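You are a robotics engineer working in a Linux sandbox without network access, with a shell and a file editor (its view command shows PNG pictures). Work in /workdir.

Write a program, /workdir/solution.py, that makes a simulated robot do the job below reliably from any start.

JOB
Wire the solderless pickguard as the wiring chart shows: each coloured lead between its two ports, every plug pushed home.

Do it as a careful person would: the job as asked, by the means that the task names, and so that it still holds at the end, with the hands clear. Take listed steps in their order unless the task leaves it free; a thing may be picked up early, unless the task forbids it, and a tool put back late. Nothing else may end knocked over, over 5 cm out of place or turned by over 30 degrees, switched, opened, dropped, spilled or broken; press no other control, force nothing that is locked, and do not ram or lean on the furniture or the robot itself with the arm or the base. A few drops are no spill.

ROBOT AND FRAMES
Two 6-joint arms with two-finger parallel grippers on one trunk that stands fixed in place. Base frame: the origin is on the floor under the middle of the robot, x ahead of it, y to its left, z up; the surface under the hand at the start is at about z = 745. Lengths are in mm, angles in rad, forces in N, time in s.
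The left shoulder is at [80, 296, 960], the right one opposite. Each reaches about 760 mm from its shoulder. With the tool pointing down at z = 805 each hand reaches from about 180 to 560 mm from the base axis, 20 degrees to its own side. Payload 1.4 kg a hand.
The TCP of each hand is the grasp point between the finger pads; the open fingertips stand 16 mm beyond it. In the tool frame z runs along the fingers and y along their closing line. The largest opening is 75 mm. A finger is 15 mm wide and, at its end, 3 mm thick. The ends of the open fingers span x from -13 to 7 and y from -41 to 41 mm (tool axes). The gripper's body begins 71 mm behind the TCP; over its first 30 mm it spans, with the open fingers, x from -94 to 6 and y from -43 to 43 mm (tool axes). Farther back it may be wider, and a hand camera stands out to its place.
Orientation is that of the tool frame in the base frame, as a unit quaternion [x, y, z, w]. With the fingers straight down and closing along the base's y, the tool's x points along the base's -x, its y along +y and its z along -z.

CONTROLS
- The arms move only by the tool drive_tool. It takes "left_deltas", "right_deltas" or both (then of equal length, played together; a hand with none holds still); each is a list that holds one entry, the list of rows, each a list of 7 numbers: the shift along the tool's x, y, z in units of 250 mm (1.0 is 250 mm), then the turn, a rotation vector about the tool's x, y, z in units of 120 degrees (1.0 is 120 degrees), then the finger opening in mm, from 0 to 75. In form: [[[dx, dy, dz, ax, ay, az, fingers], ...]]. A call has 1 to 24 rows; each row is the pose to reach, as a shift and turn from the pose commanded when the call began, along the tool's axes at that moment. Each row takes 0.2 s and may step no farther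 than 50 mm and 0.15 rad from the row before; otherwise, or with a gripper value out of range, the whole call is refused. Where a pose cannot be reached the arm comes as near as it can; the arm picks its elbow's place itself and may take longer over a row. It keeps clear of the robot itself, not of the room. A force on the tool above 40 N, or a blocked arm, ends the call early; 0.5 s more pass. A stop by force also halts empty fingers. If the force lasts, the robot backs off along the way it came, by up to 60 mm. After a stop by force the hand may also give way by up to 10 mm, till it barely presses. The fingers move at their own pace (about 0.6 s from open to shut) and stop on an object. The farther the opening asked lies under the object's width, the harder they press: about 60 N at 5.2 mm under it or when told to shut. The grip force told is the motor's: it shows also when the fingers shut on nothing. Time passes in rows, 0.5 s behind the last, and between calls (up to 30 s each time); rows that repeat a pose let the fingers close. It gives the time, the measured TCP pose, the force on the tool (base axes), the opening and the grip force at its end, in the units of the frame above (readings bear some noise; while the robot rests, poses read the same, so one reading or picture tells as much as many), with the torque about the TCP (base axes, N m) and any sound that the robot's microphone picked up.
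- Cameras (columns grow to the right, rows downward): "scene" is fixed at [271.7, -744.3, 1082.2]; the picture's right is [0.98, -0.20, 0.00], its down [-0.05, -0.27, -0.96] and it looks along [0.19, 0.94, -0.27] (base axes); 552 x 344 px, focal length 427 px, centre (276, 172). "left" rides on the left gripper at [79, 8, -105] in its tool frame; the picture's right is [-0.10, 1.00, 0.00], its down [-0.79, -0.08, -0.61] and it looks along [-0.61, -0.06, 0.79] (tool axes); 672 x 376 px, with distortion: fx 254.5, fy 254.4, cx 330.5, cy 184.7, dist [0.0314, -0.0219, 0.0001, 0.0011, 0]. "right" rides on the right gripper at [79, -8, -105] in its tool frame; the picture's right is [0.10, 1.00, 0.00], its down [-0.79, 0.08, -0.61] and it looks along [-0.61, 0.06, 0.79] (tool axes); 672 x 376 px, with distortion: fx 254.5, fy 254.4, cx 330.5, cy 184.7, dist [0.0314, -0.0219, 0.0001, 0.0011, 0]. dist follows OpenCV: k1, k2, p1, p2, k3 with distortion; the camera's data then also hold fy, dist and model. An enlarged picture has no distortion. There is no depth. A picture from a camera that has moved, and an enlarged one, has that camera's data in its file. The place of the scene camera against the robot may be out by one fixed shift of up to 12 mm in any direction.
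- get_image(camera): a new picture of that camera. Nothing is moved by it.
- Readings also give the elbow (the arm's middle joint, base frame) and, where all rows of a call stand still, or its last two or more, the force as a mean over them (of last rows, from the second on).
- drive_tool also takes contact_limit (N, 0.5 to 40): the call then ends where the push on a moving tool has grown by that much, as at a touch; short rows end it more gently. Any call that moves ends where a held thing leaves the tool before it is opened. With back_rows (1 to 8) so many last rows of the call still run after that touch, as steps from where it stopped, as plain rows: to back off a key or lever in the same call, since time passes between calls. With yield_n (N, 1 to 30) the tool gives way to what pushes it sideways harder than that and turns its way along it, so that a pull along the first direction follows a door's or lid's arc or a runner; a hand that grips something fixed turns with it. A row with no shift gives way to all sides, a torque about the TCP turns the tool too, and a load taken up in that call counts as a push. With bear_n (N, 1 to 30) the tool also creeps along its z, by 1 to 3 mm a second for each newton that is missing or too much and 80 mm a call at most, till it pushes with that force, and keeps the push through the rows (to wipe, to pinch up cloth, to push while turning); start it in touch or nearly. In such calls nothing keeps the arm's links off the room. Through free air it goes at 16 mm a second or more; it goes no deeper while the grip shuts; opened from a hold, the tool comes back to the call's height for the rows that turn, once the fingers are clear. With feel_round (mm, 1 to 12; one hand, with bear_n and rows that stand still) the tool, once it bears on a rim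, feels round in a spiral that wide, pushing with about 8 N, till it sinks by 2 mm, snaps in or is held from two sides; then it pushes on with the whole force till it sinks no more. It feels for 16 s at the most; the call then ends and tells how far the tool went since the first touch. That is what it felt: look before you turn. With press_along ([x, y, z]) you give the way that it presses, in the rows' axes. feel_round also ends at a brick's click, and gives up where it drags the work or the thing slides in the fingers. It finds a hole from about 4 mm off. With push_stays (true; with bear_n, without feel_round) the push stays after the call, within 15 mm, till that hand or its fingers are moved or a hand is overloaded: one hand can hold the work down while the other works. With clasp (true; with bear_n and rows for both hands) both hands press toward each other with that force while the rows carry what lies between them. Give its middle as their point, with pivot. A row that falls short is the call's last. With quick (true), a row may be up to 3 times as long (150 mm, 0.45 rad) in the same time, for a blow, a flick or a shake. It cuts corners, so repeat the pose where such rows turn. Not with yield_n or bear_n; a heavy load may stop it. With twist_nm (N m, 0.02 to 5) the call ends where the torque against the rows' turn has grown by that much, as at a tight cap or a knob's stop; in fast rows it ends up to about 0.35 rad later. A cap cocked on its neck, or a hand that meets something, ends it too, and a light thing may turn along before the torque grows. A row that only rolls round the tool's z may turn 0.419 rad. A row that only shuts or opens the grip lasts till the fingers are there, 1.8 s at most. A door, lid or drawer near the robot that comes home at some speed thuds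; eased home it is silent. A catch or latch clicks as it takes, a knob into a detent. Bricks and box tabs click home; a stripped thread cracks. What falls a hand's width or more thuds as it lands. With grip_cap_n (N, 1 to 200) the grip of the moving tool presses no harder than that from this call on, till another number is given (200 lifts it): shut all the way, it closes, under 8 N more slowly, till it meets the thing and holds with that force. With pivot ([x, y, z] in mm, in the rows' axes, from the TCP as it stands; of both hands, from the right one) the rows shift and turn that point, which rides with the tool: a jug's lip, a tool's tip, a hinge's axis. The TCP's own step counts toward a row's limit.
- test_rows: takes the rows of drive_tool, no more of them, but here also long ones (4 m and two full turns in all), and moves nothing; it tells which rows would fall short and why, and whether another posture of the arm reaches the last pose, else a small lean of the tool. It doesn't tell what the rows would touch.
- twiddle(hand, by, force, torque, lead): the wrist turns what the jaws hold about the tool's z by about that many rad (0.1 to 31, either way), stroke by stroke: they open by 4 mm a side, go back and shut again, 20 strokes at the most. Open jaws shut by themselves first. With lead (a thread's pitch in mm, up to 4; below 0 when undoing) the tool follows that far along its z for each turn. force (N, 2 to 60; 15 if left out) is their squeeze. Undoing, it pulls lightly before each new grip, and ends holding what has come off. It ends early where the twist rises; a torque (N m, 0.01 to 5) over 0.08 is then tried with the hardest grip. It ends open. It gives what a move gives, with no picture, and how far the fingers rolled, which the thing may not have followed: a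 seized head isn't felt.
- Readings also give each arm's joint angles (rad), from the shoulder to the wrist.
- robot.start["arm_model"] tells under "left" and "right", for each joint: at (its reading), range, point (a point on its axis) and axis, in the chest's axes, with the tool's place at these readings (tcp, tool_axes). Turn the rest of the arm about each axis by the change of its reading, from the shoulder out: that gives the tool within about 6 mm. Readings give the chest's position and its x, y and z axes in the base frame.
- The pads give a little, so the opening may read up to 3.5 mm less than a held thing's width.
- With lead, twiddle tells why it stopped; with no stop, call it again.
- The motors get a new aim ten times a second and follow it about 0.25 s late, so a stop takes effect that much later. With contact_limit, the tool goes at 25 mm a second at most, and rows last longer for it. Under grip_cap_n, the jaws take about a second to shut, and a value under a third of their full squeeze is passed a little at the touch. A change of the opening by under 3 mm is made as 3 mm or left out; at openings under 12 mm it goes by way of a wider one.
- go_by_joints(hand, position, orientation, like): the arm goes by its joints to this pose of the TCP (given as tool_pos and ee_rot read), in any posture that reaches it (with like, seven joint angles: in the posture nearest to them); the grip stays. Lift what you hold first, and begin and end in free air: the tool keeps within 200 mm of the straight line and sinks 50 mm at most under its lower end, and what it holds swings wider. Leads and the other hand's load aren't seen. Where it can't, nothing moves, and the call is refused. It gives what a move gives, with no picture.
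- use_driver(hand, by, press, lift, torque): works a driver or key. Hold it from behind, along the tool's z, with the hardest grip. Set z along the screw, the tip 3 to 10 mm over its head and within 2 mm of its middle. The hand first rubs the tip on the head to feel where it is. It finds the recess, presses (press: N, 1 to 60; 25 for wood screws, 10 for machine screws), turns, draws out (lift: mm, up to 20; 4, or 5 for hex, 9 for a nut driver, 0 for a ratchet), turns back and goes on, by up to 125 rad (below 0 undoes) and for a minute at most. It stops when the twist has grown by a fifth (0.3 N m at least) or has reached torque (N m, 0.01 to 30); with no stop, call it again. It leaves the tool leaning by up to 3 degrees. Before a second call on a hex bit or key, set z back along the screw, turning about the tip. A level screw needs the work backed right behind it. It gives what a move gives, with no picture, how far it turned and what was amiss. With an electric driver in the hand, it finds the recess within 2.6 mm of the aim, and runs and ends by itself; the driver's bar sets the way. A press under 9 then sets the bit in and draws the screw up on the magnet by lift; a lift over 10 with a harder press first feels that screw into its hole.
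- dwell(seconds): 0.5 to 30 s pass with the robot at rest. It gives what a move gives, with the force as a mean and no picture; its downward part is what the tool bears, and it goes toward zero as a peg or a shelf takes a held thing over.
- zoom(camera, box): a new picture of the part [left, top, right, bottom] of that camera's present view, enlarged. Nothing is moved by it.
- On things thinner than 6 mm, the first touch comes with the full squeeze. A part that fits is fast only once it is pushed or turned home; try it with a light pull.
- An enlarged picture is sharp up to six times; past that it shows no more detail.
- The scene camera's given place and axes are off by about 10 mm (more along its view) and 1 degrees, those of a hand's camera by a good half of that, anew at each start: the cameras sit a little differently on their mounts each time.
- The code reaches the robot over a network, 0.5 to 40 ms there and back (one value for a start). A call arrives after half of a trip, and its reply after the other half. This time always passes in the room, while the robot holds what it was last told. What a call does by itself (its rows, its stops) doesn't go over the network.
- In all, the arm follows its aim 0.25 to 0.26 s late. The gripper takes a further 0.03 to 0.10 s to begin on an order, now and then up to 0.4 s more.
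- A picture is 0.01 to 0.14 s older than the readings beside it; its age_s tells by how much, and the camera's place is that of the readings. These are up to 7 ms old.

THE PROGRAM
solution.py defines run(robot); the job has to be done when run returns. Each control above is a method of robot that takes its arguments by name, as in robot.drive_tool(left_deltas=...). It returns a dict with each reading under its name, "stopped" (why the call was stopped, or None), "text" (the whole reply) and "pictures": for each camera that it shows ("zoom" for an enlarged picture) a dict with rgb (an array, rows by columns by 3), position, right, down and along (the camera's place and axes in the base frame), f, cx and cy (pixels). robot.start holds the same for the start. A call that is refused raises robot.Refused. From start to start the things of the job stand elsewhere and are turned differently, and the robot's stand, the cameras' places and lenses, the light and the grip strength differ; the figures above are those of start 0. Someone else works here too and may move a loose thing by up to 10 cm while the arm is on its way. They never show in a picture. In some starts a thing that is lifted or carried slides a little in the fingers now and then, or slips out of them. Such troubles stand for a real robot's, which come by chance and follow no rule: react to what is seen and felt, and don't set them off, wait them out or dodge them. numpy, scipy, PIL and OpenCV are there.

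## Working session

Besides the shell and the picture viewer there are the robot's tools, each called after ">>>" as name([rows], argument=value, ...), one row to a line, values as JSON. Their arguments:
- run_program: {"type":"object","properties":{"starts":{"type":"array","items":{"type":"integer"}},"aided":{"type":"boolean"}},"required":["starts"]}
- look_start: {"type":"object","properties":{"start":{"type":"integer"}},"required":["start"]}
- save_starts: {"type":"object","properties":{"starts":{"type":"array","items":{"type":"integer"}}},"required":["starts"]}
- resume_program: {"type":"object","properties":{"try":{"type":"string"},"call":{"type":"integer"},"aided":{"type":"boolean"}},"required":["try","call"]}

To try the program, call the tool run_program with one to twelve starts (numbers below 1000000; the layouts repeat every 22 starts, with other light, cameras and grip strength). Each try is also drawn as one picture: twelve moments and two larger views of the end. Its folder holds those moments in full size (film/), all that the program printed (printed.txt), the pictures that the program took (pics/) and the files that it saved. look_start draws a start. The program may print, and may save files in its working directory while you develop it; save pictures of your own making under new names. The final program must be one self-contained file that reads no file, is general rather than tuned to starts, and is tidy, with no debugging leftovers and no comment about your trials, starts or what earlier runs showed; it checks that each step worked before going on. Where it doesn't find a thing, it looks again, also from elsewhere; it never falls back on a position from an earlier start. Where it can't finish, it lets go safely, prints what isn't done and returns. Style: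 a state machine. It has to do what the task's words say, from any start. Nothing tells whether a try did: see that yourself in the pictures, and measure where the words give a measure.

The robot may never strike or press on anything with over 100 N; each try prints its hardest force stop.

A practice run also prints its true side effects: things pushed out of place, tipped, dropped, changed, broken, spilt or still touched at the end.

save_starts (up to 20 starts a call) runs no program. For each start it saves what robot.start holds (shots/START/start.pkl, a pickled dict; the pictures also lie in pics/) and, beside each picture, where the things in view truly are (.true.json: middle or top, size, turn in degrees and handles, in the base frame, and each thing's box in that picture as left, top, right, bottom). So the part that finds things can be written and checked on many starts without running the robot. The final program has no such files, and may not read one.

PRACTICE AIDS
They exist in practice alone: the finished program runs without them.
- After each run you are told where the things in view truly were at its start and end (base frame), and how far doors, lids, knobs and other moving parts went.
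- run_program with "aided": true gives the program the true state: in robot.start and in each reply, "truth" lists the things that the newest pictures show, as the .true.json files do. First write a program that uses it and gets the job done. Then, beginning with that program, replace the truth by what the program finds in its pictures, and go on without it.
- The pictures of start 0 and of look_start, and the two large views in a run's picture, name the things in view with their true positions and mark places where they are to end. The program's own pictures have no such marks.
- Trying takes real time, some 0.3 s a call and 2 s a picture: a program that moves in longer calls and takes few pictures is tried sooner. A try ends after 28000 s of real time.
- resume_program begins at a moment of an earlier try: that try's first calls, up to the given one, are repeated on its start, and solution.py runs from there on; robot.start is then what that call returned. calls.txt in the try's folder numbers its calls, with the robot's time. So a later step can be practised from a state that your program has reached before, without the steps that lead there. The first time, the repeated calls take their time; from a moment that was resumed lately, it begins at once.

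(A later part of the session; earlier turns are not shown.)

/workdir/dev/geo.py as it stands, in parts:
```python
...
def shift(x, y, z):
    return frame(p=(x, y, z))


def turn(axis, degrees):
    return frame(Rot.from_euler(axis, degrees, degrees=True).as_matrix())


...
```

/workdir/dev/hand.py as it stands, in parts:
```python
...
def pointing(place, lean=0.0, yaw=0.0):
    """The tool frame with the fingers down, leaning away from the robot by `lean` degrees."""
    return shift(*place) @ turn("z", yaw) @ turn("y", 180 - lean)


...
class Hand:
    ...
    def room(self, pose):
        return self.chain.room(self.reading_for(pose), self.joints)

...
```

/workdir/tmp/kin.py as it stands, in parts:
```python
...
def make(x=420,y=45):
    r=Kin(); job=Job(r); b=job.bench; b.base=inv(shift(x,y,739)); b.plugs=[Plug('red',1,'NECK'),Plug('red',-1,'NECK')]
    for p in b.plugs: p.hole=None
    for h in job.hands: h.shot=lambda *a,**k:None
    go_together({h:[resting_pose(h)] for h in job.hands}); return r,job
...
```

```bash
cd /workdir; cat dev/head.txt dev/geo.py dev/model.py
```

```text
"""Wire the solderless pickguard as its chart shows.

The hand cameras find the board, and fix each hand's true pose against it. One hand draws a plug
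from the rack and lifts the lead; the other catches the hanging plug. Both plugs are then lined up
by sight and pushed home, one after the other. At the end every plug is looked at once more.
"""
import heapq
import re
from collections import Counter
from contextlib import contextmanager
from enum import Enum
from functools import lru_cache, partial
from itertools import product

import cv2
import numpy as np
from numpy.lib.stride_tricks import sliding_window_view
from scipy.optimize import linear_sum_assignment
from scipy.spatial.distance import cdist
from scipy.spatial.transform import Rotation as Rot

# ---------------------------------------------------------------------------
# Frames
# ---------------------------------------------------------------------------

DEGREE = np.pi / 180


def frame(R=None, p=(0, 0, 0)):
    T = np.eye(4)
    if R is not None:
        T[:3, :3] = R
    T[:3, 3] = p
    return T


def shift(x, y, z):
    return frame(p=(x, y, z))


def turn(axis, degrees):
    return frame(Rot.from_euler(axis, degrees, degrees=True).as_matrix())


def about(point, T):
    """The same motion, about another point than the origin."""
    return shift(*point) @ T @ shift(*-point)


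def inv(T):
    return frame(T[:3, :3].T, -T[:3, :3].T @ T[:3, 3])


def apply(T, points):
    return np.asarray(points, float) @ T[:3, :3].T + T[:3, 3]


def twist(x):
    """The frame of a shift x[:3] and a rotation vector x[3:]."""
    return frame(Rot.from_rotvec(x[3:]).as_matrix(), x[:3])


def untwist(T):
    return np.r_[T[:3, 3], Rot.from_matrix(T[:3, :3]).as_rotvec()]


def blend(A, B, s):
    return A @ twist(untwist(inv(A) @ B) * s)


def unit(v):
    return v / np.maximum(np.linalg.norm(v, axis=-1, keepdims=True), 1e-9)


def angle(A, B):
    return float(np.degrees(np.linalg.norm(untwist(inv(A) @ B)[3:])))


class Chain:
    """The six moving joints of one arm, in the base frame."""

    def __init__(self, model, reading):
        chest = frame(np.array(reading["chest axes"]).T, reading["chest position"])
        self.used = [i for i, (lo, hi) in enumerate(model["range"]) if hi > lo]
        self.at = np.array(model["at"])[self.used]
        self.low, self.high = np.array(model["range"])[self.used].T
        self.points = apply(chest, np.array(model["point"])[self.used])
        self.axes = unit(np.array(model["axis"])[self.used] @ chest[:3, :3].T)
        tool = Rot.from_matrix(np.array(model["tool_axes"]).T).as_matrix()
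        self.tool = chest @ frame(tool, model["tcp"])
        self.cross = [np.cross(np.eye(3), a) for a in self.axes]

    def links(self, q):
        """The tool's frame, and a point and the direction of each joint's axis."""
        T, points, axes = np.eye(4), [], []
        for point, axis, K, a in zip(self.points, self.axes, self.cross, q - self.at):
            points.append(apply(T, point))
            axes.append(T[:3, :3] @ axis)
            R = np.eye(3) + np.sin(a) * K + (1 - np.cos(a)) * K @ K
            T = T @ frame(R, point - R @ point)
        return T @ self.tool, np.array(points), np.array(axes)

    def forward(self, q):
        """The tool's frame, and its Jacobian in base axes."""
        T, points, axes = self.links(q)
        return T, np.vstack([np.cross(axes, T[:3, 3] - points).T, axes.T])

    def inverse(self, goal, q):
        """The joint angles, starting from q, that come nearest to a tool frame, and whether they reach it."""
        scale = np.array([1, 1, 1, 200, 200, 200])
        for _ in range(25):
            T, J = self.forward(q)
            miss = np.r_[goal[:3, 3] - T[:3, 3], Rot.from_matrix(goal[:3, :3] @ T[:3, :3].T).as_rotvec()] * scale
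            if np.linalg.norm(miss) < 0.005:
                return q, True
            J = J * scale[:, None]
            step = np.linalg.solve(J.T @ J + 4 * np.eye(6), J.T @ miss)
            q = np.clip(q + step * min(1, 0.4 / np.abs(step).max()), self.low, self.high)
        return q, False

    def room(self, goal, q):
        """How far the joints are from their ends, and the elbow from straight, in rad; negative if out of reach."""
        q, reached = self.inverse(goal, q)
        return min(*(q - self.low), *(self.high - q), q[2] - 0.5) if reached else -1.0

    def faults(self, q):
        """How the usual faults of a soft arm shift and turn the tool, in its own axes: one column each."""
        T, points, axes = self.links(q)
        masses = [(1.2, (points[1] + points[2]) / 2, 2), (1.2, (points[2] + points[3]) / 2, 3),
                  (0.5, points[3], 4), (1.0, apply(T, (-44, 0, -110)), 6)]
        torque = sum(kg * (np.cross(at - points, (0, 0, -0.00981)) * axes).sum(1) * (np.arange(6) < carriers)
                     for kg, at, carriers in masses)
        to_tool = np.kron(np.eye(2), T[:3, :3].T)
        J = to_tool @ np.vstack([np.cross(axes, T[:3, 3] - points).T, axes.T]) * DEGREE
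        stand = to_tool @ np.block([[np.eye(3), -np.cross(np.eye(3), T[:3, 3] - (420, 0, 780))], [np.zeros((3, 3)), np.eye(3)]])
        return np.hstack([J * 1.5, J * torque * (0, 0.15, 0.25, 0.7, 1, 1), J * (q - self.at) * 0.3,
                          stand * (12, 12, 12, DEGREE, DEGREE, 3 * DEGREE), np.diag([4, 4, 4, DEGREE, DEGREE, DEGREE])])
from geo import *

# ---------------------------------------------------------------------------
# The parts, in mm. The board's frame has its origin on the bench top, midway
# between the two racks, with x along the racked leads and z up.
# ---------------------------------------------------------------------------

PORTS = {
    "SELECTOR N": (-37, 99), "SELECTOR M": (-37, 71), "SELECTOR B": (-37, 43), "SELECTOR OUT": (-37, 15),
    "NECK": (20, 90), "MIDDLE": (20, 32), "BRIDGE": (20, -26),
    "VOLUME IN": (-20, -24), "VOLUME OUT": (-20, -52), "VOLUME TONE": (-53, -38),
    "TREBLE IN": (-57, -81), "TREBLE OUT": (-57, -109), "BASS": (-101, -123),
    "JACK SIG": (22, -106), "JACK 9V": (22, -134), "BATTERY": (64, -120),
}
CHART = {
    "white": ("NECK", "SELECTOR N"), "yellow": ("MIDDLE", "SELECTOR M"), "red": ("BRIDGE", "SELECTOR B"),
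    "blue": ("SELECTOR OUT", "VOLUME IN"), "green": ("VOLUME TONE", "TREBLE IN"), "orange": ("TREBLE OUT", "BASS"),
    "purple": ("VOLUME OUT", "JACK SIG"), "black": ("BATTERY", "JACK 9V"),
}
COLOURS = {
    "white": (0.93, 0.93, 0.97), "yellow": (0.99, 0.82, 0.19), "red": (0.69, 0.19, 0.17), "blue": (0.22, 0.36, 0.68),
    "green": (0.26, 0.47, 0.25), "orange": (0.93, 0.49, 0.17), "purple": (0.43, 0.26, 0.53),
    "black": (0.22, 0.18, 0.17), "wood": (0.74, 0.57, 0.41),
}
CIRCUIT_BOARDS = [(-68, -26, 2, 112), (-79, -11, -65, -11), (-86, -46, -121, -69), (-120, -90, -140, -106),
                  (-9, 33, -147, -93)]
RACK_ROWS, RACK_ENDS = (205, 243, 281, 319, -205, -243, -281, -319), (-80, 80)
PORT_TOP, DECK, RACK_TOP, BASE_TOP = 57.1, 46.65, 14.0, 10.0
RACK_HOLES = {f"rack {x:+d} {y:+d}": (x, y) for y in RACK_ROWS for x in RACK_ENDS}
HOLES = {**{name: np.array([*xy, PORT_TOP]) for name, xy in PORTS.items()},
         **{name: np.array([*xy, RACK_TOP]) for name, xy in RACK_HOLES.items()}}

# A plug's frame lies under its body, with x toward the cord and the nose down.
NOSE, BODY, CORD = 7.0, 17.0, 147.5
BOOT, MIDDLE = np.array([7.5, 0.0, 12.0]), np.array([0.0, 0.0, 8.5])
STRAIGHT = unit(np.array([1.0, 0.0, 0.17]))

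DARK, LIGHT, ANY = (0.33, 0.33, 0.33), (-0.33, -0.33, -0.33), (0.0, 0.0, 0.0)
GREEN, WHITE, WOOD = (1.0, -0.4, 0.0), (-0.7, 0.3, -0.3), (-0.6, 0.0, 1.2)
UP = np.array([0.0, 0.0, 1.0])


class Edges:
    """Points along edges. One shows where the eye is before its face `front` and behind its face `back`.

    `out` points away from the part, `round` is the edge's radius, and `colour` weighs the change of
    red, green and blue on the way out.
    """

    FIELDS = ("point", "along", "out", "front", "back", "round", "colour")

    def __init__(self, *arrays):
        for name, array in zip(self.FIELDS, arrays):
            setattr(self, name, np.asarray(array, float))

    def __len__(self):
        return len(self.point)

    def __getitem__(self, which):
        return Edges(*(getattr(self, name)[which] for name in self.FIELDS))

    @classmethod
    def join(cls, parts):
        return cls(*(np.concatenate([getattr(part, name) for part in parts]) for name in cls.FIELDS))

    @classmethod
    def line(cls, a, b, out, colour, step, front=None, back=None, radius=0.0):
        a, b = np.array(a, float), np.array(b, float)
        n = max(1, round(np.linalg.norm(b - a) / step))
        points = a + (np.arange(n)[:, None] + 0.5) / n * (b - a)
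        same = (unit(b - a), out, np.zeros(3) if front is None else front, np.zeros(3) if back is None else back)
        return cls(points, *(np.tile(v, (n, 1)) for v in same), np.full(n, radius), np.tile(colour, (n, 1)))

    @classmethod
    def rim(cls, x0, x1, y0, y1, z, colour, step, margin, side=0):
        """A level rectangle: all of it (side 0), or where its walls are hidden (1) or seen (-1)."""
        parts = []
        for a, b, out in (((x0, y0 + margin), (x0, y1 - margin), (-1, 0, 0)), ((x1, y0 + margin), (x1, y1 - margin), (1, 0, 0)),
                          ((x0 + margin, y0), (x1 - margin, y0), (0, -1, 0)), ((x0 + margin, y1), (x1 - margin, y1), (0, 1, 0))):
            parts.append(cls.line((*a, z), (*b, z), out, colour, step, UP, side * np.array(out)))
        return cls.join(parts)

    @classmethod
    def box(cls, bounds, colour, step, radius=0.0, margin=0.7):
        """The outline of a box, from whichever side it is seen."""
        ends = np.reshape(bounds, (3, 2)) + [radius, -radius]
        parts = []
        for k in range(3):
            i, j = (k + 1) % 3, (k + 2) % 3
            for si, sj in ((0, 0), (0, 1), (1, 0), (1, 1)):
                a, b = np.zeros(3), np.zeros(3)
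                a[[i, j, k]] = ends[i, si], ends[j, sj], ends[k, 0] + margin
                b[[i, j, k]] = ends[i, si], ends[j, sj], ends[k, 1] - margin
                m, n = np.eye(3)[i] * (2 * si - 1), np.eye(3)[j] * (2 * sj - 1)
                if b[k] > a[k]:
                    parts += [cls.line(a, b, m + n, colour, step, f, g, radius) for f, g in ((m, n), (n, m))]
        return cls.join(parts)

    def moved(self, T):
        R = T[:3, :3].T
        return Edges(apply(T, self.point), self.along @ R, self.out @ R, self.front @ R, self.back @ R,
                     self.round, self.colour)

    def seen_from(self, eye):
        view = eye - self.point
        return self[((self.front * view).sum(1) >= 0) & ((self.back * view).sum(1) <= 0)]


def behind(points, eye, boxes, gap=1.5):
    """Which points have one of the boxes (rows of x0, x1, y0, y1, z0, z1) between them and the eye."""
    ray = eye - points + 1e-6
    start = (points + unit(ray) * gap)[:, None]
    t0, t1 = (boxes[:, 0::2] - start) / ray[:, None], (boxes[:, 1::2] - start) / ray[:, None]
    return (np.maximum(t0, t1).min(2) > np.maximum(np.minimum(t0, t1).max(2), 0)).any(1)


def board_model():
    """The edges of the fixed parts, and the boxes that may hide them."""
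    edges, boxes = [], []
    for x, y in PORTS.values():
        boxes.append((x - 7.35, x + 7.35, y - 8.35, y + 8.35, DECK - 0.6, PORT_TOP))
        edges.append(Edges.box(boxes[-1], WHITE, 2.2, 0.6))
        edges.append(Edges.rim(x - 2.7, x + 2.7, y - 4.03, y + 4.03, PORT_TOP + 0.2, DARK, 0.9, 0.7))
    for x, y in RACK_HOLES.values():
        edges.append(Edges.rim(x - 3.25, x + 3.25, y - 4.75, y + 4.75, RACK_TOP, DARK, 1.2, 1.0))
    for outline in CIRCUIT_BOARDS:
        boxes.append((*outline, DECK - 1.6, DECK))
        edges.append(Edges.box(boxes[-1], GREEN, 3.5, margin=1.5))
    for name in ("NECK", "MIDDLE", "BRIDGE"):
        y = PORTS[name][1]
        boxes.append((5, 79, y - 9, y + 9, DECK - 12, DECK))
        for s, x in ((-1, 10.8), (1, 73.2)):
            edges.append(Edges.line((11, y + 10 * s, DECK), (73, y + 10 * s, DECK), (0, s, 0), DARK, 4, UP, (0, s, 0)))
            for a in np.linspace(-1.3, 1.3, 8):
                out = np.array([s * np.cos(a), np.sin(a), 0])
                mid, half = (x, y, DECK) + 10 * out, np.cross(UP, out)
                edges.append(Edges.line(mid - half, mid + half, out, DARK, 4, UP, out))
    boxes.append((52, 117, -137, -103, BASE_TOP, DECK))
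    edges.append(Edges.box(boxes[-1], DARK, 4, 1.0))
    for outline, top in (((-130, 122, -160, 160), BASE_TOP), ((-100, 100, 188, 336), RACK_TOP),
                         ((-100, 100, -336, -188), RACK_TOP)):
        boxes.append((*outline, 0, top))
        edges += [Edges.rim(*outline, top, WOOD, 4, 3, 1), Edges.rim(*outline, top, LIGHT, 4, 3, -1)]
    boxes += [(-75, 92, -68, 118, 31, 34), (-5, 29, -137, -103, BASE_TOP, DECK - 2)]
    return Edges.join(edges), np.array(boxes, float)


def finger_edges(opening):
    """The outline of the fingertips as the hand's camera sees it, in the tool's frame."""
    parts = []
    for s in (-1, 1):
        y = s * opening / 2
        parts += [Edges.line((5, y, 16), (-4, y, 16), (0, -s, 0), DARK, 0.8),
                  Edges.line((-7, y + s * 0.1, 14), (-25, y + s * 0.1, -5), (0, -s, 0), DARK, 2),
                  Edges.line((6, y + s * 3.45, 13), (6, y + s * 7.1, -8), (0, s, 0), DARK, 1.2),
                  Edges.line((6.5, y + s * 0.7, 15.5), (6.5, y + s * 2.3, 15.5), (1, 0, 1), DARK, 0.25)]
    return Edges.join(parts)


def hand_hulls(opening):
    """Corner points of the two fingers and of the gripper's body, in the tool's frame."""
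    finger = np.array([(7, 0, 16), (7, 3.5, 16), (-6, 0, 16), (-6, 3.5, 16), (7, 0, -55), (7, 21, -55),
                       (-75, 0, -55), (-75, 21, -55)]) + (0, opening / 2, 0)
    body = [(x, y, z) for x in (-94, 7) for y in (-60, 60) for z in (-52, -100)]
    return [finger, finger * (1, -1, 1), np.array(body, float)]


def hand_points(opening):
    """Points all over a gripper and its camera, in the tool's frame."""
    fingers = [(x, side * (opening / 2 + y), 16 - back) for back in range(0, 71, 14) for side in (-1, 1)
               for x in np.linspace(7, -6 - back, 2 + back // 14) for y in (0, 3.5 + back / 4)]
    boxes = np.mgrid[-94:9:17, -51:52:17, -200:-55:18], np.mgrid[24:100:18, -34:35:17, -135:-80:18]
    return np.vstack([fingers, *(box.reshape(3, -1).T for box in boxes)])


PLUG_BODY = Edges.join([Edges.box((-5, 5, -6, 6, 0, BODY - 0.2), ANY, 0.45, 1.0, 0.2),
                        Edges.rim(-4.45, 4.45, -5.45, 5.45, BODY, ANY, 0.45, 0.6, -1)])
PLUG_NOSE = Edges.box((-2, 2, -3.5, 3.5, -NOSE, 0), ANY, 0.25, 0.4, 0.3)


def standing_plug(eye):
    """The edges that show of a plug whose nose is in a hole."""
    return PLUG_BODY.seen_from(eye)


def loose_plug(eye):
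    """The edges that show of a free plug with the first piece of its cord."""
    side = unit(np.cross((1, 0, 0), eye - BOOT))
    cord = [Edges.line(BOOT + (a, 0, 0), BOOT + (b, 0, 0), s * side, ANY, 0.5, radius=radius)
            for s in (-1, 1) for a, b, radius in ((-2, 0, 1.75), (2, 9, 1.1))]
    edges = Edges.join([PLUG_NOSE.seen_from(eye), *cord])
    hidden = behind(edges.point + unit(edges.out) * edges.round[:, None], eye, np.array([(-4.8, 4.8, -5.8, 5.8, 0, BODY)]), 0.1)
    return Edges.join([standing_plug(eye), edges[~hidden]])
```

```bash
cd /workdir/tmp; ls ../runs | tail -8; cat s.sh; for s in 6 13 35 28; do echo "== $s"; grep -E "=====|TROUBLE|arrange|face|release" ../runs/033_start${s}*/notes.txt | cut -c1-220; done; python tw.py 033_start6 033_start13 033_start28 033_start35
```

```text
032_start49
032_start53
032_start59
032_start63
033_start13
033_start28
033_start35
033_start6
# s.sh run_start from to : notes between call numbers
awk -v a=$2 -v b=$3 '$1>=a && $1<=b' /workdir/runs/$1/notes.txt | grep -v "drive \[.stops so far[^,]*,[^,]*\] None" | cut -c1-${4:-190}
== 6
0 t0.0 ===== CALIBRATE None [] real 0 cpu 0
3 t1.9 ===== LOCATE None [] real 3 cpu 0
6 t3.8 ===== SURVEY None [] real 9 cpu 1
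9 t5.3 ===== CHOOSE None [] real 14 cpu 2
9 t5.3 ===== TAKE red ['SELECTOR B', 'BRIDGE'] real 14 cpu 2
20 t14.6 ===== TAKE red ['SELECTOR B', 'BRIDGE'] real 26 cpu 3
33 t28.1 ===== LIFT red ['SELECTOR B', 'BRIDGE'] real 41 cpu 4
35 t33.7 ===== CATCH red ['SELECTOR B', 'BRIDGE'] real 47 cpu 4
38 t41.8 r      arrange u=[ 0.34 -0.75  0.56] tool=[ 0.87  0.   -0.5 ] pads=[0. 1. 0.] score=0.5 at=[ 405.   95. 1090.] turn=-60.0
52 t83.4 ===== EXCHANGE red ['SELECTOR B', 'BRIDGE'] real 118 cpu 25
52 t83.4 r      face cost=20.0 along=[-0.48 -0.81 -0.34] leaving=[ 0.75  0.63 -0.2 ] n=54
70 t106.2 r      release pics=[26]
74 t114.2 ===== CATCH red ['SELECTOR B', 'BRIDGE'] real 166 cpu 30
87 t134.8 ===== EXCHANGE red ['SELECTOR B', 'BRIDGE'] real 195 cpu 36
87 t134.8 l      face cost=0.0 along=[0.51 0.86 0.  ] leaving=[ 0.76  0.   -0.65] n=32
89 t142.4 l      release pics=[33]
93 t150.9 ===== CATCH red ['SELECTOR B', 'BRIDGE'] real 220 cpu 40
96 t159.2 l      arrange u=[ 0.92 -0.2  -0.34] tool=[ 0. -1.  0.] pads=[ 0. -0. -1.] score=0.67 at=[ 480.  -20. 1170.] turn=15.0
109 t200.2 ===== EXCHANGE red ['SELECTOR B', 'BRIDGE'] real 296 cpu 62
109 t200.2 l      face cost=-50.0 along=[ 0.01  0.77 -0.64] leaving=[ 0.61 -0.1   0.79] n=36
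125 t218.9 l      release pics=[42]
129 t225.9 ===== CATCH red ['SELECTOR B', 'BRIDGE'] real 339 cpu 66
132 t232.3 l      arrange u=[0.77 0.   0.64] tool=[ 0. -1.  0.] pads=[ 0. -0. -1.] score=0.76 at=[ 405.  -95. 1090.] turn=0.0
145 t270.0 ===== EXCHANGE red ['SELECTOR B', 'BRIDGE'] real 409 cpu 85
145 t270.0 l      face cost=-120.0 along=[ 0.25  0.43 -0.87] leaving=[ 0.83 -0.22 -0.52] n=29
163 t291.7 l      release pics=[51]
168 t301.9 !!!!! TROUBLE the red plug is still not caught squarely
169 t301.9 ===== RECOVER red ['SELECTOR B', 'BRIDGE'] real 459 cpu 90
172 t305.3 ===== LIFT red ['SELECTOR B', 'BRIDGE'] real 462 cpu 90
172 t305.3 ===== CATCH red ['SELECTOR B', 'BRIDGE'] real 462 cpu 90
175 t312.3 l      arrange u=[ 0.94 -0.31 -0.17] tool=[0. 0. 1.] pads=[ 0. -1.  0.] score=0.39 at=[ 405.  -95. 1090.] turn=30.0
189 t354.3 ===== EXCHANGE red ['SELECTOR B', 'BRIDGE'] real 530 cpu 112
189 t354.3 l      face cost=-40.0 along=[ 0.48  0.81 -0.34] leaving=[0.59 0.35 0.72] n=47
206 t373.9 l      release pics=[61]
210 t383.0 !!!!! TROUBLE the red plug is still not caught squarely
211 t383.0 ===== RECOVER red ['SELECTOR B', 'BRIDGE'] real 571 cpu 116
214 t386.4 ===== LIFT red ['SELECTOR B', 'BRIDGE'] real 574 cpu 116
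214 t386.4 ===== CATCH red ['SELECTOR B', 'BRIDGE'] real 574 cpu 116
217 t392.9 l      arrange u=[0.61 0.18 0.77] tool=[ 0. -1.  0.] pads=[ 0. -0. -1.] score=0.5 at=[ 455.  -25. 1090.] turn=-15.0
230 t429.5 ===== EXCHANGE red ['SELECTOR B', 'BRIDGE'] real 635 cpu 133
230 t429.5 l      face cost=-75.0 along=[ 0.    0.5  -0.87] leaving=[ 0.68 -0.59 -0.42] n=30
246 t449.0 l      release pics=[71]
251 t459.6 !!!!! TROUBLE the red plug is still not caught squarely
252 t459.6 ===== RECOVER red ['SELECTOR B', 'BRIDGE'] real 677 cpu 137
255 t462.9 ===== LIFT red ['SELECTOR B', 'BRIDGE'] real 679 cpu 137
255 t462.9 ===== CATCH red ['SELECTOR B', 'BRIDGE'] real 679 cpu 137
258 t470.0 l      arrange u=[ 0.83 -0.55 -0.1 ] tool=[0. 0. 1.] pads=[ 0. -1.  0.] score=0.35 at=[ 405.  -95. 1090.] turn=30.0
268 t504.0 ===== EXCHANGE red ['SELECTOR B', 'BRIDGE'] real 745 cpu 155
268 t504.0 l      face cost=-50.0 along=[ 0.01  0.77 -0.64] leaving=[0.5  0.5  0.71] n=53
284 t522.3 l      release pics=[79]
288 t530.4 !!!!! TROUBLE the red plug is still not caught squarely
289 t530.4 ===== RECOVER red ['SELECTOR B', 'BRIDGE'] real 795 cpu 158
292 t533.8 ===== LIFT red ['SELECTOR B', 'BRIDGE'] real 798 cpu 158
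292 t533.8 ===== CATCH red ['SELECTOR B', 'BRIDGE'] real 798 cpu 158
295 t540.1 l      arrange u=[0.69 0.23 0.69] tool=[ 0. -1.  0.] pads=[ 0. -0. -1.] score=0.69 at=[ 405.  -95. 1090.] turn=0.0
306 t574.3 ===== EXCHANGE red ['SELECTOR B', 'BRIDGE'] real 869 cpu 176
306 t574.3 l      face cost=-35.0 along=[ 0.01  0.77 -0.64] leaving=[ 0.65 -0.65 -0.39] n=32
322 t595.1 l      release pics=[88]
326 t604.7 !!!!! TROUBLE the red plug is still not caught squarely
== 13
0 t0.0 ===== CALIBRATE None [] real 0 cpu 0
3 t2.0 ===== LOCATE None [] real 4 cpu 0
6 t4.2 ===== SURVEY None [] real 10 cpu 1
9 t6.0 ===== CHOOSE None [] real 14 cpu 1
9 t6.0 ===== TAKE purple ['VOLUME OUT', 'JACK SIG'] real 14 cpu 1
18 t13.2 ===== TAKE purple ['VOLUME OUT', 'JACK SIG'] real 24 cpu 2
26 t18.5 ===== TAKE purple ['VOLUME OUT', 'JACK SIG'] real 32 cpu 3
26 t18.5 ===== FETCH purple ['VOLUME OUT', 'JACK SIG'] real 32 cpu 3
43 t38.7 ===== LIFT purple ['VOLUME OUT', 'JACK SIG'] real 63 cpu 14
45 t44.0 ===== CATCH purple ['VOLUME OUT', 'JACK SIG'] real 70 cpu 14
48 t52.9 !!!!! TROUBLE the purple plug hangs out of reach
49 t52.9 ===== RECOVER purple ['VOLUME OUT', 'JACK SIG'] real 115 cpu 31
54 t79.6 ===== LIFT purple ['VOLUME OUT', 'JACK SIG'] real 124 cpu 31
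54 t79.6 ===== CATCH purple ['VOLUME OUT', 'JACK SIG'] real 124 cpu 31
64 t94.0 !!!!! TROUBLE the left hand cannot reach where it is to go
65 t94.0 ===== RECOVER purple ['VOLUME OUT', 'JACK SIG'] real 144 cpu 35
70 t105.1 ===== LIFT purple ['VOLUME OUT', 'JACK SIG'] real 154 cpu 35
70 t105.1 ===== CATCH purple ['VOLUME OUT', 'JACK SIG'] real 154 cpu 35
74 t116.0 !!!!! TROUBLE the purple plug hangs out of reach
75 t116.0 ===== RECOVER purple ['VOLUME OUT', 'JACK SIG'] real 193 cpu 49
80 t139.1 ===== LIFT purple ['VOLUME OUT', 'JACK SIG'] real 200 cpu 49
80 t139.1 ===== CATCH purple ['VOLUME OUT', 'JACK SIG'] real 200 cpu 49
84 t150.0 !!!!! TROUBLE the purple plug hangs out of reach
85 t150.0 ===== RECOVER purple ['VOLUME OUT', 'JACK SIG'] real 241 cpu 63
90 t173.9 ===== LIFT purple ['VOLUME OUT', 'JACK SIG'] real 249 cpu 63
90 t173.9 ===== CATCH purple ['VOLUME OUT', 'JACK SIG'] real 249 cpu 63
101 t189.1 !!!!! TROUBLE the left hand cannot reach where it is to go
== 35
0 t0.0 ===== CALIBRATE None [] real 0 cpu 0
3 t2.0 ===== LOCATE None [] real 4 cpu 0
6 t3.9 ===== SURVEY None [] real 9 cpu 1
9 t5.6 ===== CHOOSE None [] real 13 cpu 1
9 t5.6 ===== TAKE purple ['VOLUME OUT', 'JACK SIG'] real 14 cpu 1
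18 t12.8 ===== TAKE purple ['VOLUME OUT', 'JACK SIG'] real 23 cpu 2
26 t17.8 ===== TAKE purple ['VOLUME OUT', 'JACK SIG'] real 32 cpu 3
26 t17.8 ===== FETCH purple ['VOLUME OUT', 'JACK SIG'] real 32 cpu 3
43 t37.7 ===== LIFT purple ['VOLUME OUT', 'JACK SIG'] real 63 cpu 14
45 t43.0 ===== CATCH purple ['VOLUME OUT', 'JACK SIG'] real 70 cpu 14
48 t51.7 !!!!! TROUBLE the purple plug hangs out of reach
49 t51.7 ===== RECOVER purple ['VOLUME OUT', 'JACK SIG'] real 112 cpu 29
54 t75.9 ===== LIFT purple ['VOLUME OUT', 'JACK SIG'] real 120 cpu 29
54 t75.9 ===== CATCH purple ['VOLUME OUT', 'JACK SIG'] real 120 cpu 29
57 t81.2 !!!!! TROUBLE the purple plug hangs out of reach
58 t81.2 ===== RECOVER purple ['VOLUME OUT', 'JACK SIG'] real 153 cpu 45
63 t105.8 ===== LIFT purple ['VOLUME OUT', 'JACK SIG'] real 161 cpu 45
63 t105.8 ===== CATCH purple ['VOLUME OUT', 'JACK SIG'] real 161 cpu 45
67 t116.5 l      arrange u=[ 0.61 -0.07 -0.79] tool=[0. 1. 0.] pads=[ 0. -0.  1.] score=0.64 at=[ 405.  -95. 1090.] turn=45.0
76 t147.8 ===== EXCHANGE purple ['VOLUME OUT', 'JACK SIG'] real 221 cpu 62
76 t147.8 l      face cost=110.0 along=[ 0.04  0.94 -0.34] leaving=[0.51 0.47 0.72] n=7
94 t171.1 l      release pics=[36]
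99 t181.5 ===== CATCH purple ['VOLUME OUT', 'JACK SIG'] real 278 cpu 65
103 t192.6 !!!!! TROUBLE the purple plug hangs out of reach
104 t192.6 ===== RECOVER purple ['VOLUME OUT', 'JACK SIG'] real 318 cpu 79
109 t215.5 ===== LIFT purple ['VOLUME OUT', 'JACK SIG'] real 328 cpu 79
109 t215.5 ===== CATCH purple ['VOLUME OUT', 'JACK SIG'] real 328 cpu 79
113 t226.4 l      arrange u=[0.66 0.44 0.6 ] tool=[ 0.47  0.   -0.88] pads=[0. 1. 0.] score=0.61 at=[ 405.  -95. 1090.] turn=15.0
123 t248.9 ===== EXCHANGE purple ['VOLUME OUT', 'JACK SIG'] real 378 cpu 87
123 t248.9 r      face cost=-40.0 along=[ 0.44 -0.83 -0.34] leaving=[ 0.86  0.01 -0.51] n=53
125 t255.7 r      release pics=[44]
130 t266.2 ===== CATCH purple ['VOLUME OUT', 'JACK SIG'] real 407 cpu 90
133 t273.3 r      arrange u=[ 0.63  0.12 -0.77] tool=[0. 1. 0.] pads=[ 0. -0.  1.] score=0.36 at=[ 455.   25. 1090.] turn=-15.0
143 t307.0 ===== EXCHANGE purple ['VOLUME OUT', 'JACK SIG'] real 469 cpu 108
143 t307.0 r      face cost=-80.0 along=[ 0.36 -0.68 -0.64] leaving=[0.56 0.3  0.78] n=51
156 t322.4 r      release pics=[51]
160 t330.4 ===== CATCH purple ['VOLUME OUT', 'JACK SIG'] real 508 cpu 111
163 t336.9 r      arrange u=[0.56 0.83 0.04] tool=[ 0.47  0.   -0.88] pads=[0. 1. 0.] score=0.74 at=[ 470.  110. 1180.] turn=30.0
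167 t353.0 r      arrange u=[0.79 0.26 0.56] tool=[0. 1. 0.] pads=[ 0. -0.  1.] score=0.71 at=[ 470.  110. 1180.] turn=0.0
176 t383.8 ===== EXCHANGE purple ['VOLUME OUT', 'JACK SIG'] real 579 cpu 133
176 t383.8 r      face cost=-80.0 along=[ 0.36 -0.68 -0.64] leaving=[ 0.88 -0.01 -0.48] n=26
194 t405.4 r      release pics=[59]
199 t415.9 !!!!! TROUBLE the purple plug is still not caught squarely
200 t415.9 ===== RECOVER purple ['VOLUME OUT', 'JACK SIG'] real 623 cpu 137
203 t419.2 ===== LIFT purple ['VOLUME OUT', 'JACK SIG'] real 626 cpu 137
203 t419.2 ===== CATCH purple ['VOLUME OUT', 'JACK SIG'] real 626 cpu 137
206 t426.3 r      arrange u=[ 0.98  0.01 -0.21] tool=[ 0.21  0.   -0.98] pads=[0. 1. 0.] score=0.39 at=[ 470.  110. 1180.] turn=75.0
217 t453.0 ===== LOWER purple ['VOLUME OUT', 'JACK SIG'] real 672 cpu 145
222 t457.9 ===== SEAT purple ['VOLUME OUT', 'JACK SIG'] real 683 cpu 146
307 t551.9 !!!!! TROUBLE the purple plug does not go into VOLUME OUT
== 28
0 t0.0 ===== CALIBRATE None [] real 0 cpu 0
3 t2.3 ===== LOCATE None [] real 4 cpu 0
6 t4.3 ===== SURVEY None [] real 9 cpu 1
9 t6.0 ===== CHOOSE None [] real 14 cpu 2
9 t6.0 ===== TAKE red ['SELECTOR B', 'BRIDGE'] real 14 cpu 2
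20 t15.4 ===== TAKE red ['SELECTOR B', 'BRIDGE'] real 26 cpu 3
35 t31.4 ===== LIFT red ['SELECTOR B', 'BRIDGE'] real 44 cpu 4
37 t37.1 ===== CATCH red ['SELECTOR B', 'BRIDGE'] real 52 cpu 4
40 t45.2 r      arrange u=[ 0.6  -0.58  0.55] tool=[ 0.47  0.   -0.88] pads=[0. 1. 0.] score=0.69 at=[ 405.   95. 1090.] turn=-30.0
51 t70.6 ===== EXCHANGE red ['SELECTOR B', 'BRIDGE'] real 101 cpu 14
51 t70.6 l      face cost=0.0 along=[0.51 0.86 0.  ] leaving=[ 0.76  0.   -0.65] n=30
53 t77.7 l      release pics=[24]
57 t86.5 ===== CATCH red ['SELECTOR B', 'BRIDGE'] real 124 cpu 18
67 t105.7 ===== LOWER red ['SELECTOR B', 'BRIDGE'] real 154 cpu 23
72 t110.6 ===== SEAT red ['SELECTOR B', 'BRIDGE'] real 166 cpu 23
88 t131.0 ===== SEAT red ['SELECTOR B', 'BRIDGE'] real 196 cpu 24
104 t152.7 ===== CHOOSE red ['SELECTOR B', 'BRIDGE'] real 229 cpu 25
104 t152.7 ===== CHECK None ['SELECTOR B', 'BRIDGE'] real 229 cpu 25
115 t161.7 ===== FINISH None ['SELECTOR B', 'BRIDGE'] real 242 cpu 25
033_start6 35     hangs u=[ 0.34 -0.75  0.56] twist -137 merit 1.17
033_start6 52 EXCH right was [ 0.44 -0.77  0.47] leaving [ 0.77  0.53 -0.35] keeper [ 0.99  0.02 -0.17] twist -39 taut
033_start6 74     hangs u=[ 0.88  0.44 -0.16] twist -86 merit 1.27
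033_start6 87 EXCH left was [0.99 0.   0.17] leaving [ 0.77 -0.03 -0.64] keeper [ 0.86  0.   -0.51] twist -111 
033_start6 93     hangs u=[ 0.92 -0.2  -0.34] twist 11 merit 1.23
033_start6 109 EXCH left was [ 0.92 -0.24 -0.32] leaving [ 0.61 -0.11  0.78] keeper [ 0.93 -0.   -0.36] twist -69 taut
033_start6 129     hangs u=[0.77 0.   0.64] twist -25 merit 1.07
033_start6 145 EXCH left was [ 0.78 -0.15  0.61] leaving [ 0.82 -0.21 -0.53] keeper [ 0.93  0.01 -0.37] twist -42 taut
033_start6 172     hangs u=[ 0.94 -0.31 -0.17] twist -28 merit 1.17
033_start6 189 EXCH left was [ 0.93 -0.24 -0.26] leaving [0.57 0.37 0.73] keeper [ 0.92 -0.02 -0.38] twist -120 taut
033_start6 214     hangs u=[0.61 0.18 0.77] twist -57 merit 0.96
033_start6 230 EXCH left was [0.62 0.19 0.76] leaving [ 0.7  -0.58 -0.42] keeper [ 0.93  0.01 -0.37] twist -40 taut
033_start6 255     hangs u=[ 0.83 -0.55 -0.1 ] twist -29 merit 1.29
033_start6 268 EXCH left was [ 0.85 -0.52 -0.09] leaving [0.51 0.51 0.7 ] keeper [ 0.93  0.01 -0.37] twist -124 taut
033_start6 292     hangs u=[0.69 0.23 0.69] twist -55 merit 0.92
033_start6 306 EXCH left was [0.64 0.25 0.73] leaving [ 0.67 -0.63 -0.4 ] keeper [ 0.93  0.03 -0.38] twist -40 taut
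033_start13 45     hangs u=[ 0.77  0.21 -0.61] twist 73 merit 1.04
033_start13 54     hangs u=[ 0.94  0.18 -0.28] twist 71 merit 0.92
033_start13 70     hangs u=[ 0.62 -0.18 -0.76] twist -110 merit 1.13
033_start13 80     hangs u=[ 0.63 -0.03 -0.78] twist 70 merit 1.14
033_start13 90     hangs u=[ 0.82  0.01 -0.58] twist 75 merit 1.11
033_start28 37     hangs u=[ 0.6  -0.58  0.55] twist -129 merit 1.19
033_start28 51 EXCH left was [0.99 0.   0.17] leaving [ 0.76  0.02 -0.65] keeper [ 0.96  0.01 -0.29] twist -38 
033_start28 57     hangs u=[ 0.97 -0.18 -0.19] twist 28 merit 1.11
033_start35 45     hangs u=[ 0.64  0.   -0.77] twist 60 merit 1.07
033_start35 54     hangs u=[ 0.76  0.08 -0.65] twist 66 merit 0.97
033_start35 63     hangs u=[ 0.61 -0.07 -0.79] twist -116 merit 1.15
033_start35 76 EXCH left was [ 0.53 -0.06 -0.85] leaving [0.51 0.47 0.72] keeper [ 0.94  0.   -0.35] twist 82 taut
033_start35 99     hangs u=[0.68 0.49 0.55] twist -64 merit 1.02
033_start35 109     hangs u=[0.66 0.44 0.6 ] twist 121 merit 0.94
033_start35 123 EXCH right was [0.99 0.   0.17] leaving [ 0.86  0.01 -0.51] keeper [ 0.96 -0.01 -0.29] twist 43 
033_start35 130     hangs u=[ 0.63  0.12 -0.77] twist -28 merit 1.09
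033_start35 143 EXCH right was [ 0.61  0.17 -0.77] leaving [0.57 0.29 0.77] keeper [ 0.95 -0.01 -0.3 ] twist 77 taut
033_start35 160     hangs u=[0.56 0.83 0.04] twist -14 merit 0.98
033_start35 176 EXCH right was [0.74 0.34 0.58] leaving [ 0.89 -0.02 -0.46] keeper [ 0.95  0.   -0.32] twist 37 taut
033_start35 203     hangs u=[ 0.98  0.01 -0.21] twist 36 merit 1.06
```

```bash
cd /workdir/tmp; cat kin.py k1.py k2.py tw.py
```

```text
"""kinematic stand-in for offline checks of the two-handed moves"""
import sys,pickle,time; sys.path.insert(0,'/workdir/dev')
import pair,skills,machine,hand as handmod
from machine import *
np.set_printoptions(precision=2,suppress=True,linewidth=200)
S=pickle.load(open('/workdir/shots/0/start.pkl','rb'))
class Kin:
    class Refused(Exception): pass
    def __init__(s):
        s.start=S; s.ch={n:Chain(S['arm_model'][n],S) for n in('left','right')}
        s.q={n:np.array(S[n+'_joint angles'])[c.used] for n,c in s.ch.items()}
        s.T={n:frame(Rot.from_quat(S[n+'_ee_rot']).as_matrix(),S[n+'_tool_pos']) for n in s.ch}; s.w={n:75 for n in s.ch}; s.watch=None
    def drive_tool(s,**k):
        rows={n:k[n+'_deltas'][0] for n in s.ch if n+'_deltas' in k}; T0=dict(s.T); text=''
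        for i in range(len(next(iter(rows.values())))):
            for n,r in rows.items():
                g=T0[n]@twist(np.array(r[i][:6])*([250]*3+[2*np.pi/3]*3)); q,ok=s.ch[n].inverse(g,s.q[n]); s.w[n]=max(r[i][6],10.8)
                s.q[n]=q; s.T[n]=g if ok else s.ch[n].forward(q)[0]
                if not ok and np.linalg.norm((s.T[n]-g)[:3,3])>3 and not text: text=f'{n} hand out of reach at row {i+1}'
            if s.watch: s.watch()
            if text: break
        R=dict(text=text,stopped=None)
        for n in s.ch:
            j=np.zeros(7); j[s.ch[n].used]=s.q[n]
            R.update({n+'_ee_rot':Rot.from_matrix(s.T[n][:3,:3]).as_quat(),n+'_tool_pos':s.T[n][:3,3],n+'_gripper_width':s.w[n],n+'_wrist_force':[0,0,0],n+'_joint angles':j})
        return R
def make(x=420,y=45):
    r=Kin(); job=Job(r); b=job.bench; b.base=inv(shift(x,y,739)); b.plugs=[Plug('red',1,'NECK'),Plug('red',-1,'NECK')]
    for p in b.plugs: p.hole=None
    for h in job.hands: h.shot=lambda *a,**k:None
    go_together({h:[resting_pose(h)] for h in job.hands}); return r,job
pair.sight_held=lambda h:None
def hang(holder,u,spin):
    usual=hanging_from(holder)@shift(*BOOT); k=Rot.align_vectors([STRAIGHT],[u])[0].as_matrix()
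    return about(usual[:3,3],turn('z',spin))@usual@turn('y',10)@frame(k)@shift(*-BOOT)
from kin import *
HOLDS={'sq':upright_hold(20),'back':turn('z',180)@upright_hold(-12),'side':shift(0,0,12)@turn('z',180)@turn('x',90)@shift(*-MIDDLE),'top0':upright_hold(0)}
def trial(side,hk,u,spin):
    r,job=make(); H=job.hands[side]; C=H.other; b=job.bench; H.plug=b.plugs[0]; H.hold=HOLDS[hk]; H.square=hk=='sq'; H.opening=0
    job.lean_for=lambda h:20; job.colour='red'; out=[]; b.note=lambda kind,h=None,**k: out.append((kind,{a:np.round(np.array(v,float),2) for a,v in k.items()})) if kind in('arrange','face','dir') else None
    present(H,0); rel=inv(H.pose)@hang(H,unit(np.array(u,float)),spin)
    pair.sight_loose=lambda *a: H.pose@rel
    st=dict(gap=999,far=0,ang=0)
    def watch():
        P={h:b.base@r.T[h.name] for h in job.hands}; st['gap']=min(st['gap'],gap((P[H],11),(P[C],30)))
        if H.plug and C.plug and not st.get('t'):
            F={h:P[h]@h.hold for h in P}; d=apply(F[C],BOOT)-apply(F[H],BOOT); st['far']=max(st['far'],np.linalg.norm(d))
    r.watch=watch; pair.tauten=lambda h,a:None; t=time.time()
    try:
        s=job.catch()
        if s is State.EXCHANGE:
            job.exchange(); present(job.holders[0],0)
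        res='ok'
    except Trouble as e: res='FAIL '+str(e)
    print(H.name[0],hk,u,spin,res,'gap %.0f far %.0f  %.0fs'%(st['gap'],st['far'],time.time()-t),*[f"\n      {k} "+' '.join(f'{a}={v}' for a,v in d.items() if a not in('u',)) for k,d in out],flush=True)
if __name__=='__main__':
    for side,hk,u,spin in [(0,'back',(1,0,.17),0),(1,'back',(1,0,.17),0),(0,'back',(.6,.7,.4),0),(1,'top0',(.7,0,-.7),0),(1,'sq',(.7,0,-.7),30),(0,'sq',(.2,.95,0),0),(0,'sq',(.2,-.95,0),0),(0,'side',(1,0,.17),90),(1,'side',(.5,.5,-.7),90),(0,'sq',(1,0,.17),180),(0,'sq',(0,0,-1),0),(0,'sq',(0.1,0,1),0)]: trial(side,hk,u,spin)
from k1 import *
pair.DBG=True
trial(1,'top0',(.7,0,-.7),0)
import sys,pickle,glob; sys.path.insert(0,'/workdir/dev')
from devlog import *
class Rb: start=pickle.load(open('/workdir/shots/0/start.pkl','rb'))
def least(a,b): return Rot.align_vectors([b],[a])[0].as_matrix()
X=np.array([1.,0,0]);Z=UP
def top(R,d): return least(R[:,0],d)@R[:,2]
def sang(a,b,n): return np.degrees(np.arctan2(np.cross(a,b)@n,a@b))
for run in sys.argv[1:]:
    d=f'/workdir/runs/{run}'; ev=pickle.load(open(d+'/log.pkl','rb')); sn={n:pickle.loads(v) for n,v in pickle.load(open(d+'/snaps.pkl','rb')).items()}
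    def job_at(n):
        j=Job(Rb); s=dict(sn[n][0]); s['lean']=None; restore(j,s); return j
    keys=sorted(sn)
    def hanging_info(e):
        n1=min(k for k in keys if k>e['n']); n0=max(k for k in keys if k<=e['n']); j=job_at(n0); H=j.holders[0]
        poses=[]; H.go=lambda p,**k:poses.append(p[-1]); present(H,j.setbacks[j.colour]); Rk=(poses[0]@H.hold)[:3,:3]; Rg=e['frame'][:3,:3]
        return f"hangs u={Rg[2].round(2)} twist {sang(top(Rk,-Z),top(Rg,Z),-Z):.0f} merit {e['merit']:.2f}"
    for n in keys:
        if sn[n][1]=='CATCH':
            e=next((e for e in ev if e['n']>n and e['kind']=='loose'),None)
            if e: print(run,n,'   ',hanging_info(e))
        if sn[n][1]=='EXCHANGE':
            j=job_at(n); G=j.first; n1=min(k for k in keys if k>n); K=[h for h in job_at(n1).hands if h.name!=G.name][0]
            e=next((e for e in ev if e['n']>n and e['kind']=='release'),None)
            if not e: continue
            Fg=e['pose']@G.hold; Fk=K.pose@K.hold; al=unit(apply(Fg,BOOT)-apply(Fk,BOOT))
            print(run,n,'EXCH',G.name,'was',np.round(G.plug.hanging,2),'leaving',(-al@Fg[:3,:3]).round(2),'keeper',(al@Fk[:3,:3]).round(2),'twist %.0f'%sang(top(Fk[:3,:3],al),top(Fg[:3,:3],-al),al),'taut' if overbent(G.plug.hanging) is not None else '')
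```

```bash
cd /workdir/tmp; nproc; cat > k3.py <<'E'
from kin import *
from multiprocessing import Pool
r,job=make(); C=job.hands[0]; H=job.hands[1]; b=job.bench
def one(a):
    x,y,z,up=a
    # left hand catches; tool points up by `up`, camera below
    hs=[h for h in range(-150,91,15) if all(C.room(b.base@pointing((x,y,z),90+up,h)@shift(0,0,-k))>0.1 for k in(0,70))]
    return a,hs
def two(a):
    x,y,z,lean=a
    hs=[h for h in range(-90,151,15) if H.room(b.base@pointing((x,y,z+150),lean,h)@turn('z',78))>0.1]
    return a,hs
if __name__=='__main__':
    P=list(product((300,380,460,540),(-120,-20,80),(1090,1170,1250,1330,1400)))
    with Pool(4) as p:
        R=dict(p.map(one,[(*q,u) for q in P for u in(15,35,50,65)])); Q=dict(p.map(two,[(*q,l) for q in P for l in(78,45)]))
    f=lambda h:f'{h[0]:4d}..{h[-1]:4d}' if h else '    -     '
    for q in P: print(q,'catch',*[f(R[(*q,u)])+'|' for u in(15,35,50,65)],' hold',*[f(Q[(*q,l)])+'|' for l in(78,45)])
E
time python k3.py
```

```text
2
(300, -120, 1090) catch  -75.. -45|     -     |     -     |     -     |  hold    0..  75|   30..  30|
(300, -120, 1170) catch  -90.. -30|     -     |     -     |     -     |  hold    0..  75|     -     |
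(300, -120, 1250) catch -105.. -15|  -75.. -45|     -     |     -     |  hold   15..  45|     -     |
(300, -120, 1330) catch -105.. -15|  -90.. -30|     -     |     -     |  hold     -     |     -     |
(300, -120, 1400) catch -105.. -15| -105.. -15|  -75.. -45|     -     |  hold     -     |     -     |
(300, -20, 1090) catch  -75.. -30|     -     |     -     |     -     |  hold    0.. 105|   45..  45|
(300, -20, 1170) catch  -90.. -30|     -     |     -     |     -     |  hold    0..  90|     -     |
(300, -20, 1250) catch  -90.. -15|  -60.. -45|     -     |     -     |  hold     -     |     -     |
(300, -20, 1330) catch  -90.. -15|  -75.. -30|     -     |     -     |  hold     -     |     -     |
(300, -20, 1400) catch -105.. -15|  -90.. -15|  -75.. -30|     -     |  hold     -     |     -     |
(300, 80, 1090) catch     -     |     -     |     -     |     -     |  hold   15.. 105|     -     |
(300, 80, 1170) catch  -60.. -15|     -     |     -     |     -     |  hold   15..  90|     -     |
(300, 80, 1250) catch  -75.. -15|  -60.. -30|     -     |     -     |  hold     -     |     -     |
(300, 80, 1330) catch  -75.. -15|  -60.. -15|  -45.. -30|     -     |  hold     -     |     -     |
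(300, 80, 1400) catch  -75.. -15|  -75.. -15|  -60.. -15|     -     |  hold     -     |     -     |
(380, -120, 1090) catch  -75.. -30|     -     |     -     |     -     |  hold  -15..  75|   15..  30|
(380, -120, 1170) catch  -90.. -15|     -     |     -     |     -     |  hold  -15..  75|     -     |
(380, -120, 1250) catch -105..   0|  -60.. -45|     -     |     -     |  hold     -     |     -     |
(380, -120, 1330) catch -105..   0|  -90.. -15|     -     |     -     |  hold     -     |     -     |
(380, -120, 1400) catch  -75.. -30| -105..   0|  -75.. -30|     -     |  hold     -     |     -     |
(380, -20, 1090) catch  -60.. -30|     -     |     -     |     -     |  hold    0..  90|     -     |
(380, -20, 1170) catch  -75.. -15|     -     |     -     |     -     |  hold    0..  75|     -     |
(380, -20, 1250) catch  -90..   0|  -60.. -30|     -     |     -     |  hold     -     |     -     |
(380, -20, 1330) catch  -90..   0|  -75.. -15|     -     |     -     |  hold     -     |     -     |
(380, -20, 1400) catch  -90..   0|  -90..   0|  -60.. -30|     -     |  hold     -     |     -     |
(380, 80, 1090) catch  -45.. -15|     -     |     -     |     -     |  hold    0..  90|     -     |
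(380, 80, 1170) catch  -60..   0|     -     |     -     |     -     |  hold   15..  60|     -     |
(380, 80, 1250) catch  -75..   0|  -45.. -15|     -     |     -     |  hold     -     |     -     |
(380, 80, 1330) catch  -75..   0|  -60.. -15|     -     |     -     |  hold     -     |     -     |
(380, 80, 1400) catch  -75..  15|  -75..   0|  -60.. -15|     -     |  hold     -     |     -     |
(460, -120, 1090) catch  -90.. -15|     -     |     -     |     -     |  hold  -30..  75|     -     |
(460, -120, 1170) catch  -90..   0|     -     |     -     |     -     |  hold  -15..  60|     -     |
(460, -120, 1250) catch -105..   0|  -60.. -30|     -     |     -     |  hold     -     |     -     |
(460, -120, 1330) catch  -75.. -15|  -90..   0|     -     |     -     |  hold     -     |     -     |
(460, -120, 1400) catch     -     |  -75.. -15|  -75.. -15|     -     |  hold     -     |     -     |
(460, -20, 1090) catch  -60.. -15|     -     |     -     |     -     |  hold  -15..  75|     -     |
(460, -20, 1170) catch  -75..   0|     -     |     -     |     -     |  hold    0..  45|     -     |
(460, -20, 1250) catch  -90..  15|  -45.. -30|     -     |     -     |  hold     -     |     -     |
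(460, -20, 1330) catch  -90..  15|  -75..   0|     -     |     -     |  hold     -     |     -     |
(460, -20, 1400) catch  -75.. -15|  -90..  15|  -60.. -15|     -     |  hold     -     |     -     |
(460, 80, 1090) catch  -45.. -15|     -     |     -     |     -     |  hold    0..  75|     -     |
(460, 80, 1170) catch  -60..   0|     -     |     -     |     -     |  hold     -     |     -     |
(460, 80, 1250) catch  -75..  15|  -45.. -15|     -     |     -     |  hold     -     |     -     |
(460, 80, 1330) catch  -75..  15|  -60..   0|     -     |     -     |  hold     -     |     -     |
(460, 80, 1400) catch  -75..  15|  -75..  15|  -45.. -15|     -     |  hold     -     |     -     |
(540, -120, 1090) catch  -90..  15|     -     |     -     |     -     |  hold  -30..  60|     -     |
(540, -120, 1170) catch  -90..   0|     -     |     -     |     -     |  hold  -15..  30|     -     |
(540, -120, 1250) catch  -75..   0|  -75..   0|     -     |     -     |  hold     -     |     -     |
(540, -120, 1330) catch     -     |  -60.. -15|  -60.. -15|     -     |  hold     -     |     -     |
(540, -120, 1400) catch     -     |     -     |     -     |     -     |  hold     -     |     -     |
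(540, -20, 1090) catch  -75..   0|     -     |     -     |     -     |  hold  -15..  60|     -     |
(540, -20, 1170) catch  -75..  15|     -     |     -     |     -     |  hold     -     |     -     |
(540, -20, 1250) catch  -90..  15|  -60.. -15|     -     |     -     |  hold     -     |     -     |
(540, -20, 1330) catch  -75..   0|  -75..  15|     -     |     -     |  hold     -     |     -     |
(540, -20, 1400) catch     -     |  -60..   0|  -75..   0|     -     |  hold     -     |     -     |
(540, 80, 1090) catch  -45..   0|     -     |     -     |     -     |  hold   15..  45|     -     |
(540, 80, 1170) catch  -60..  15|     -     |     -     |     -     |  hold     -     |     -     |
(540, 80, 1250) catch  -75..  30|  -45.. -15|     -     |     -     |  hold     -     |     -     |
(540, 80, 1330) catch  -75..  30|  -60..  15|     -     |     -     |  hold     -     |     -     |
(540, 80, 1400) catch  -45..   0|  -75..  15|  -45..   0|     -     |  hold     -     |     -     |
real	0m49.392s
user	1m37.067s
sys	0m0.109s
```

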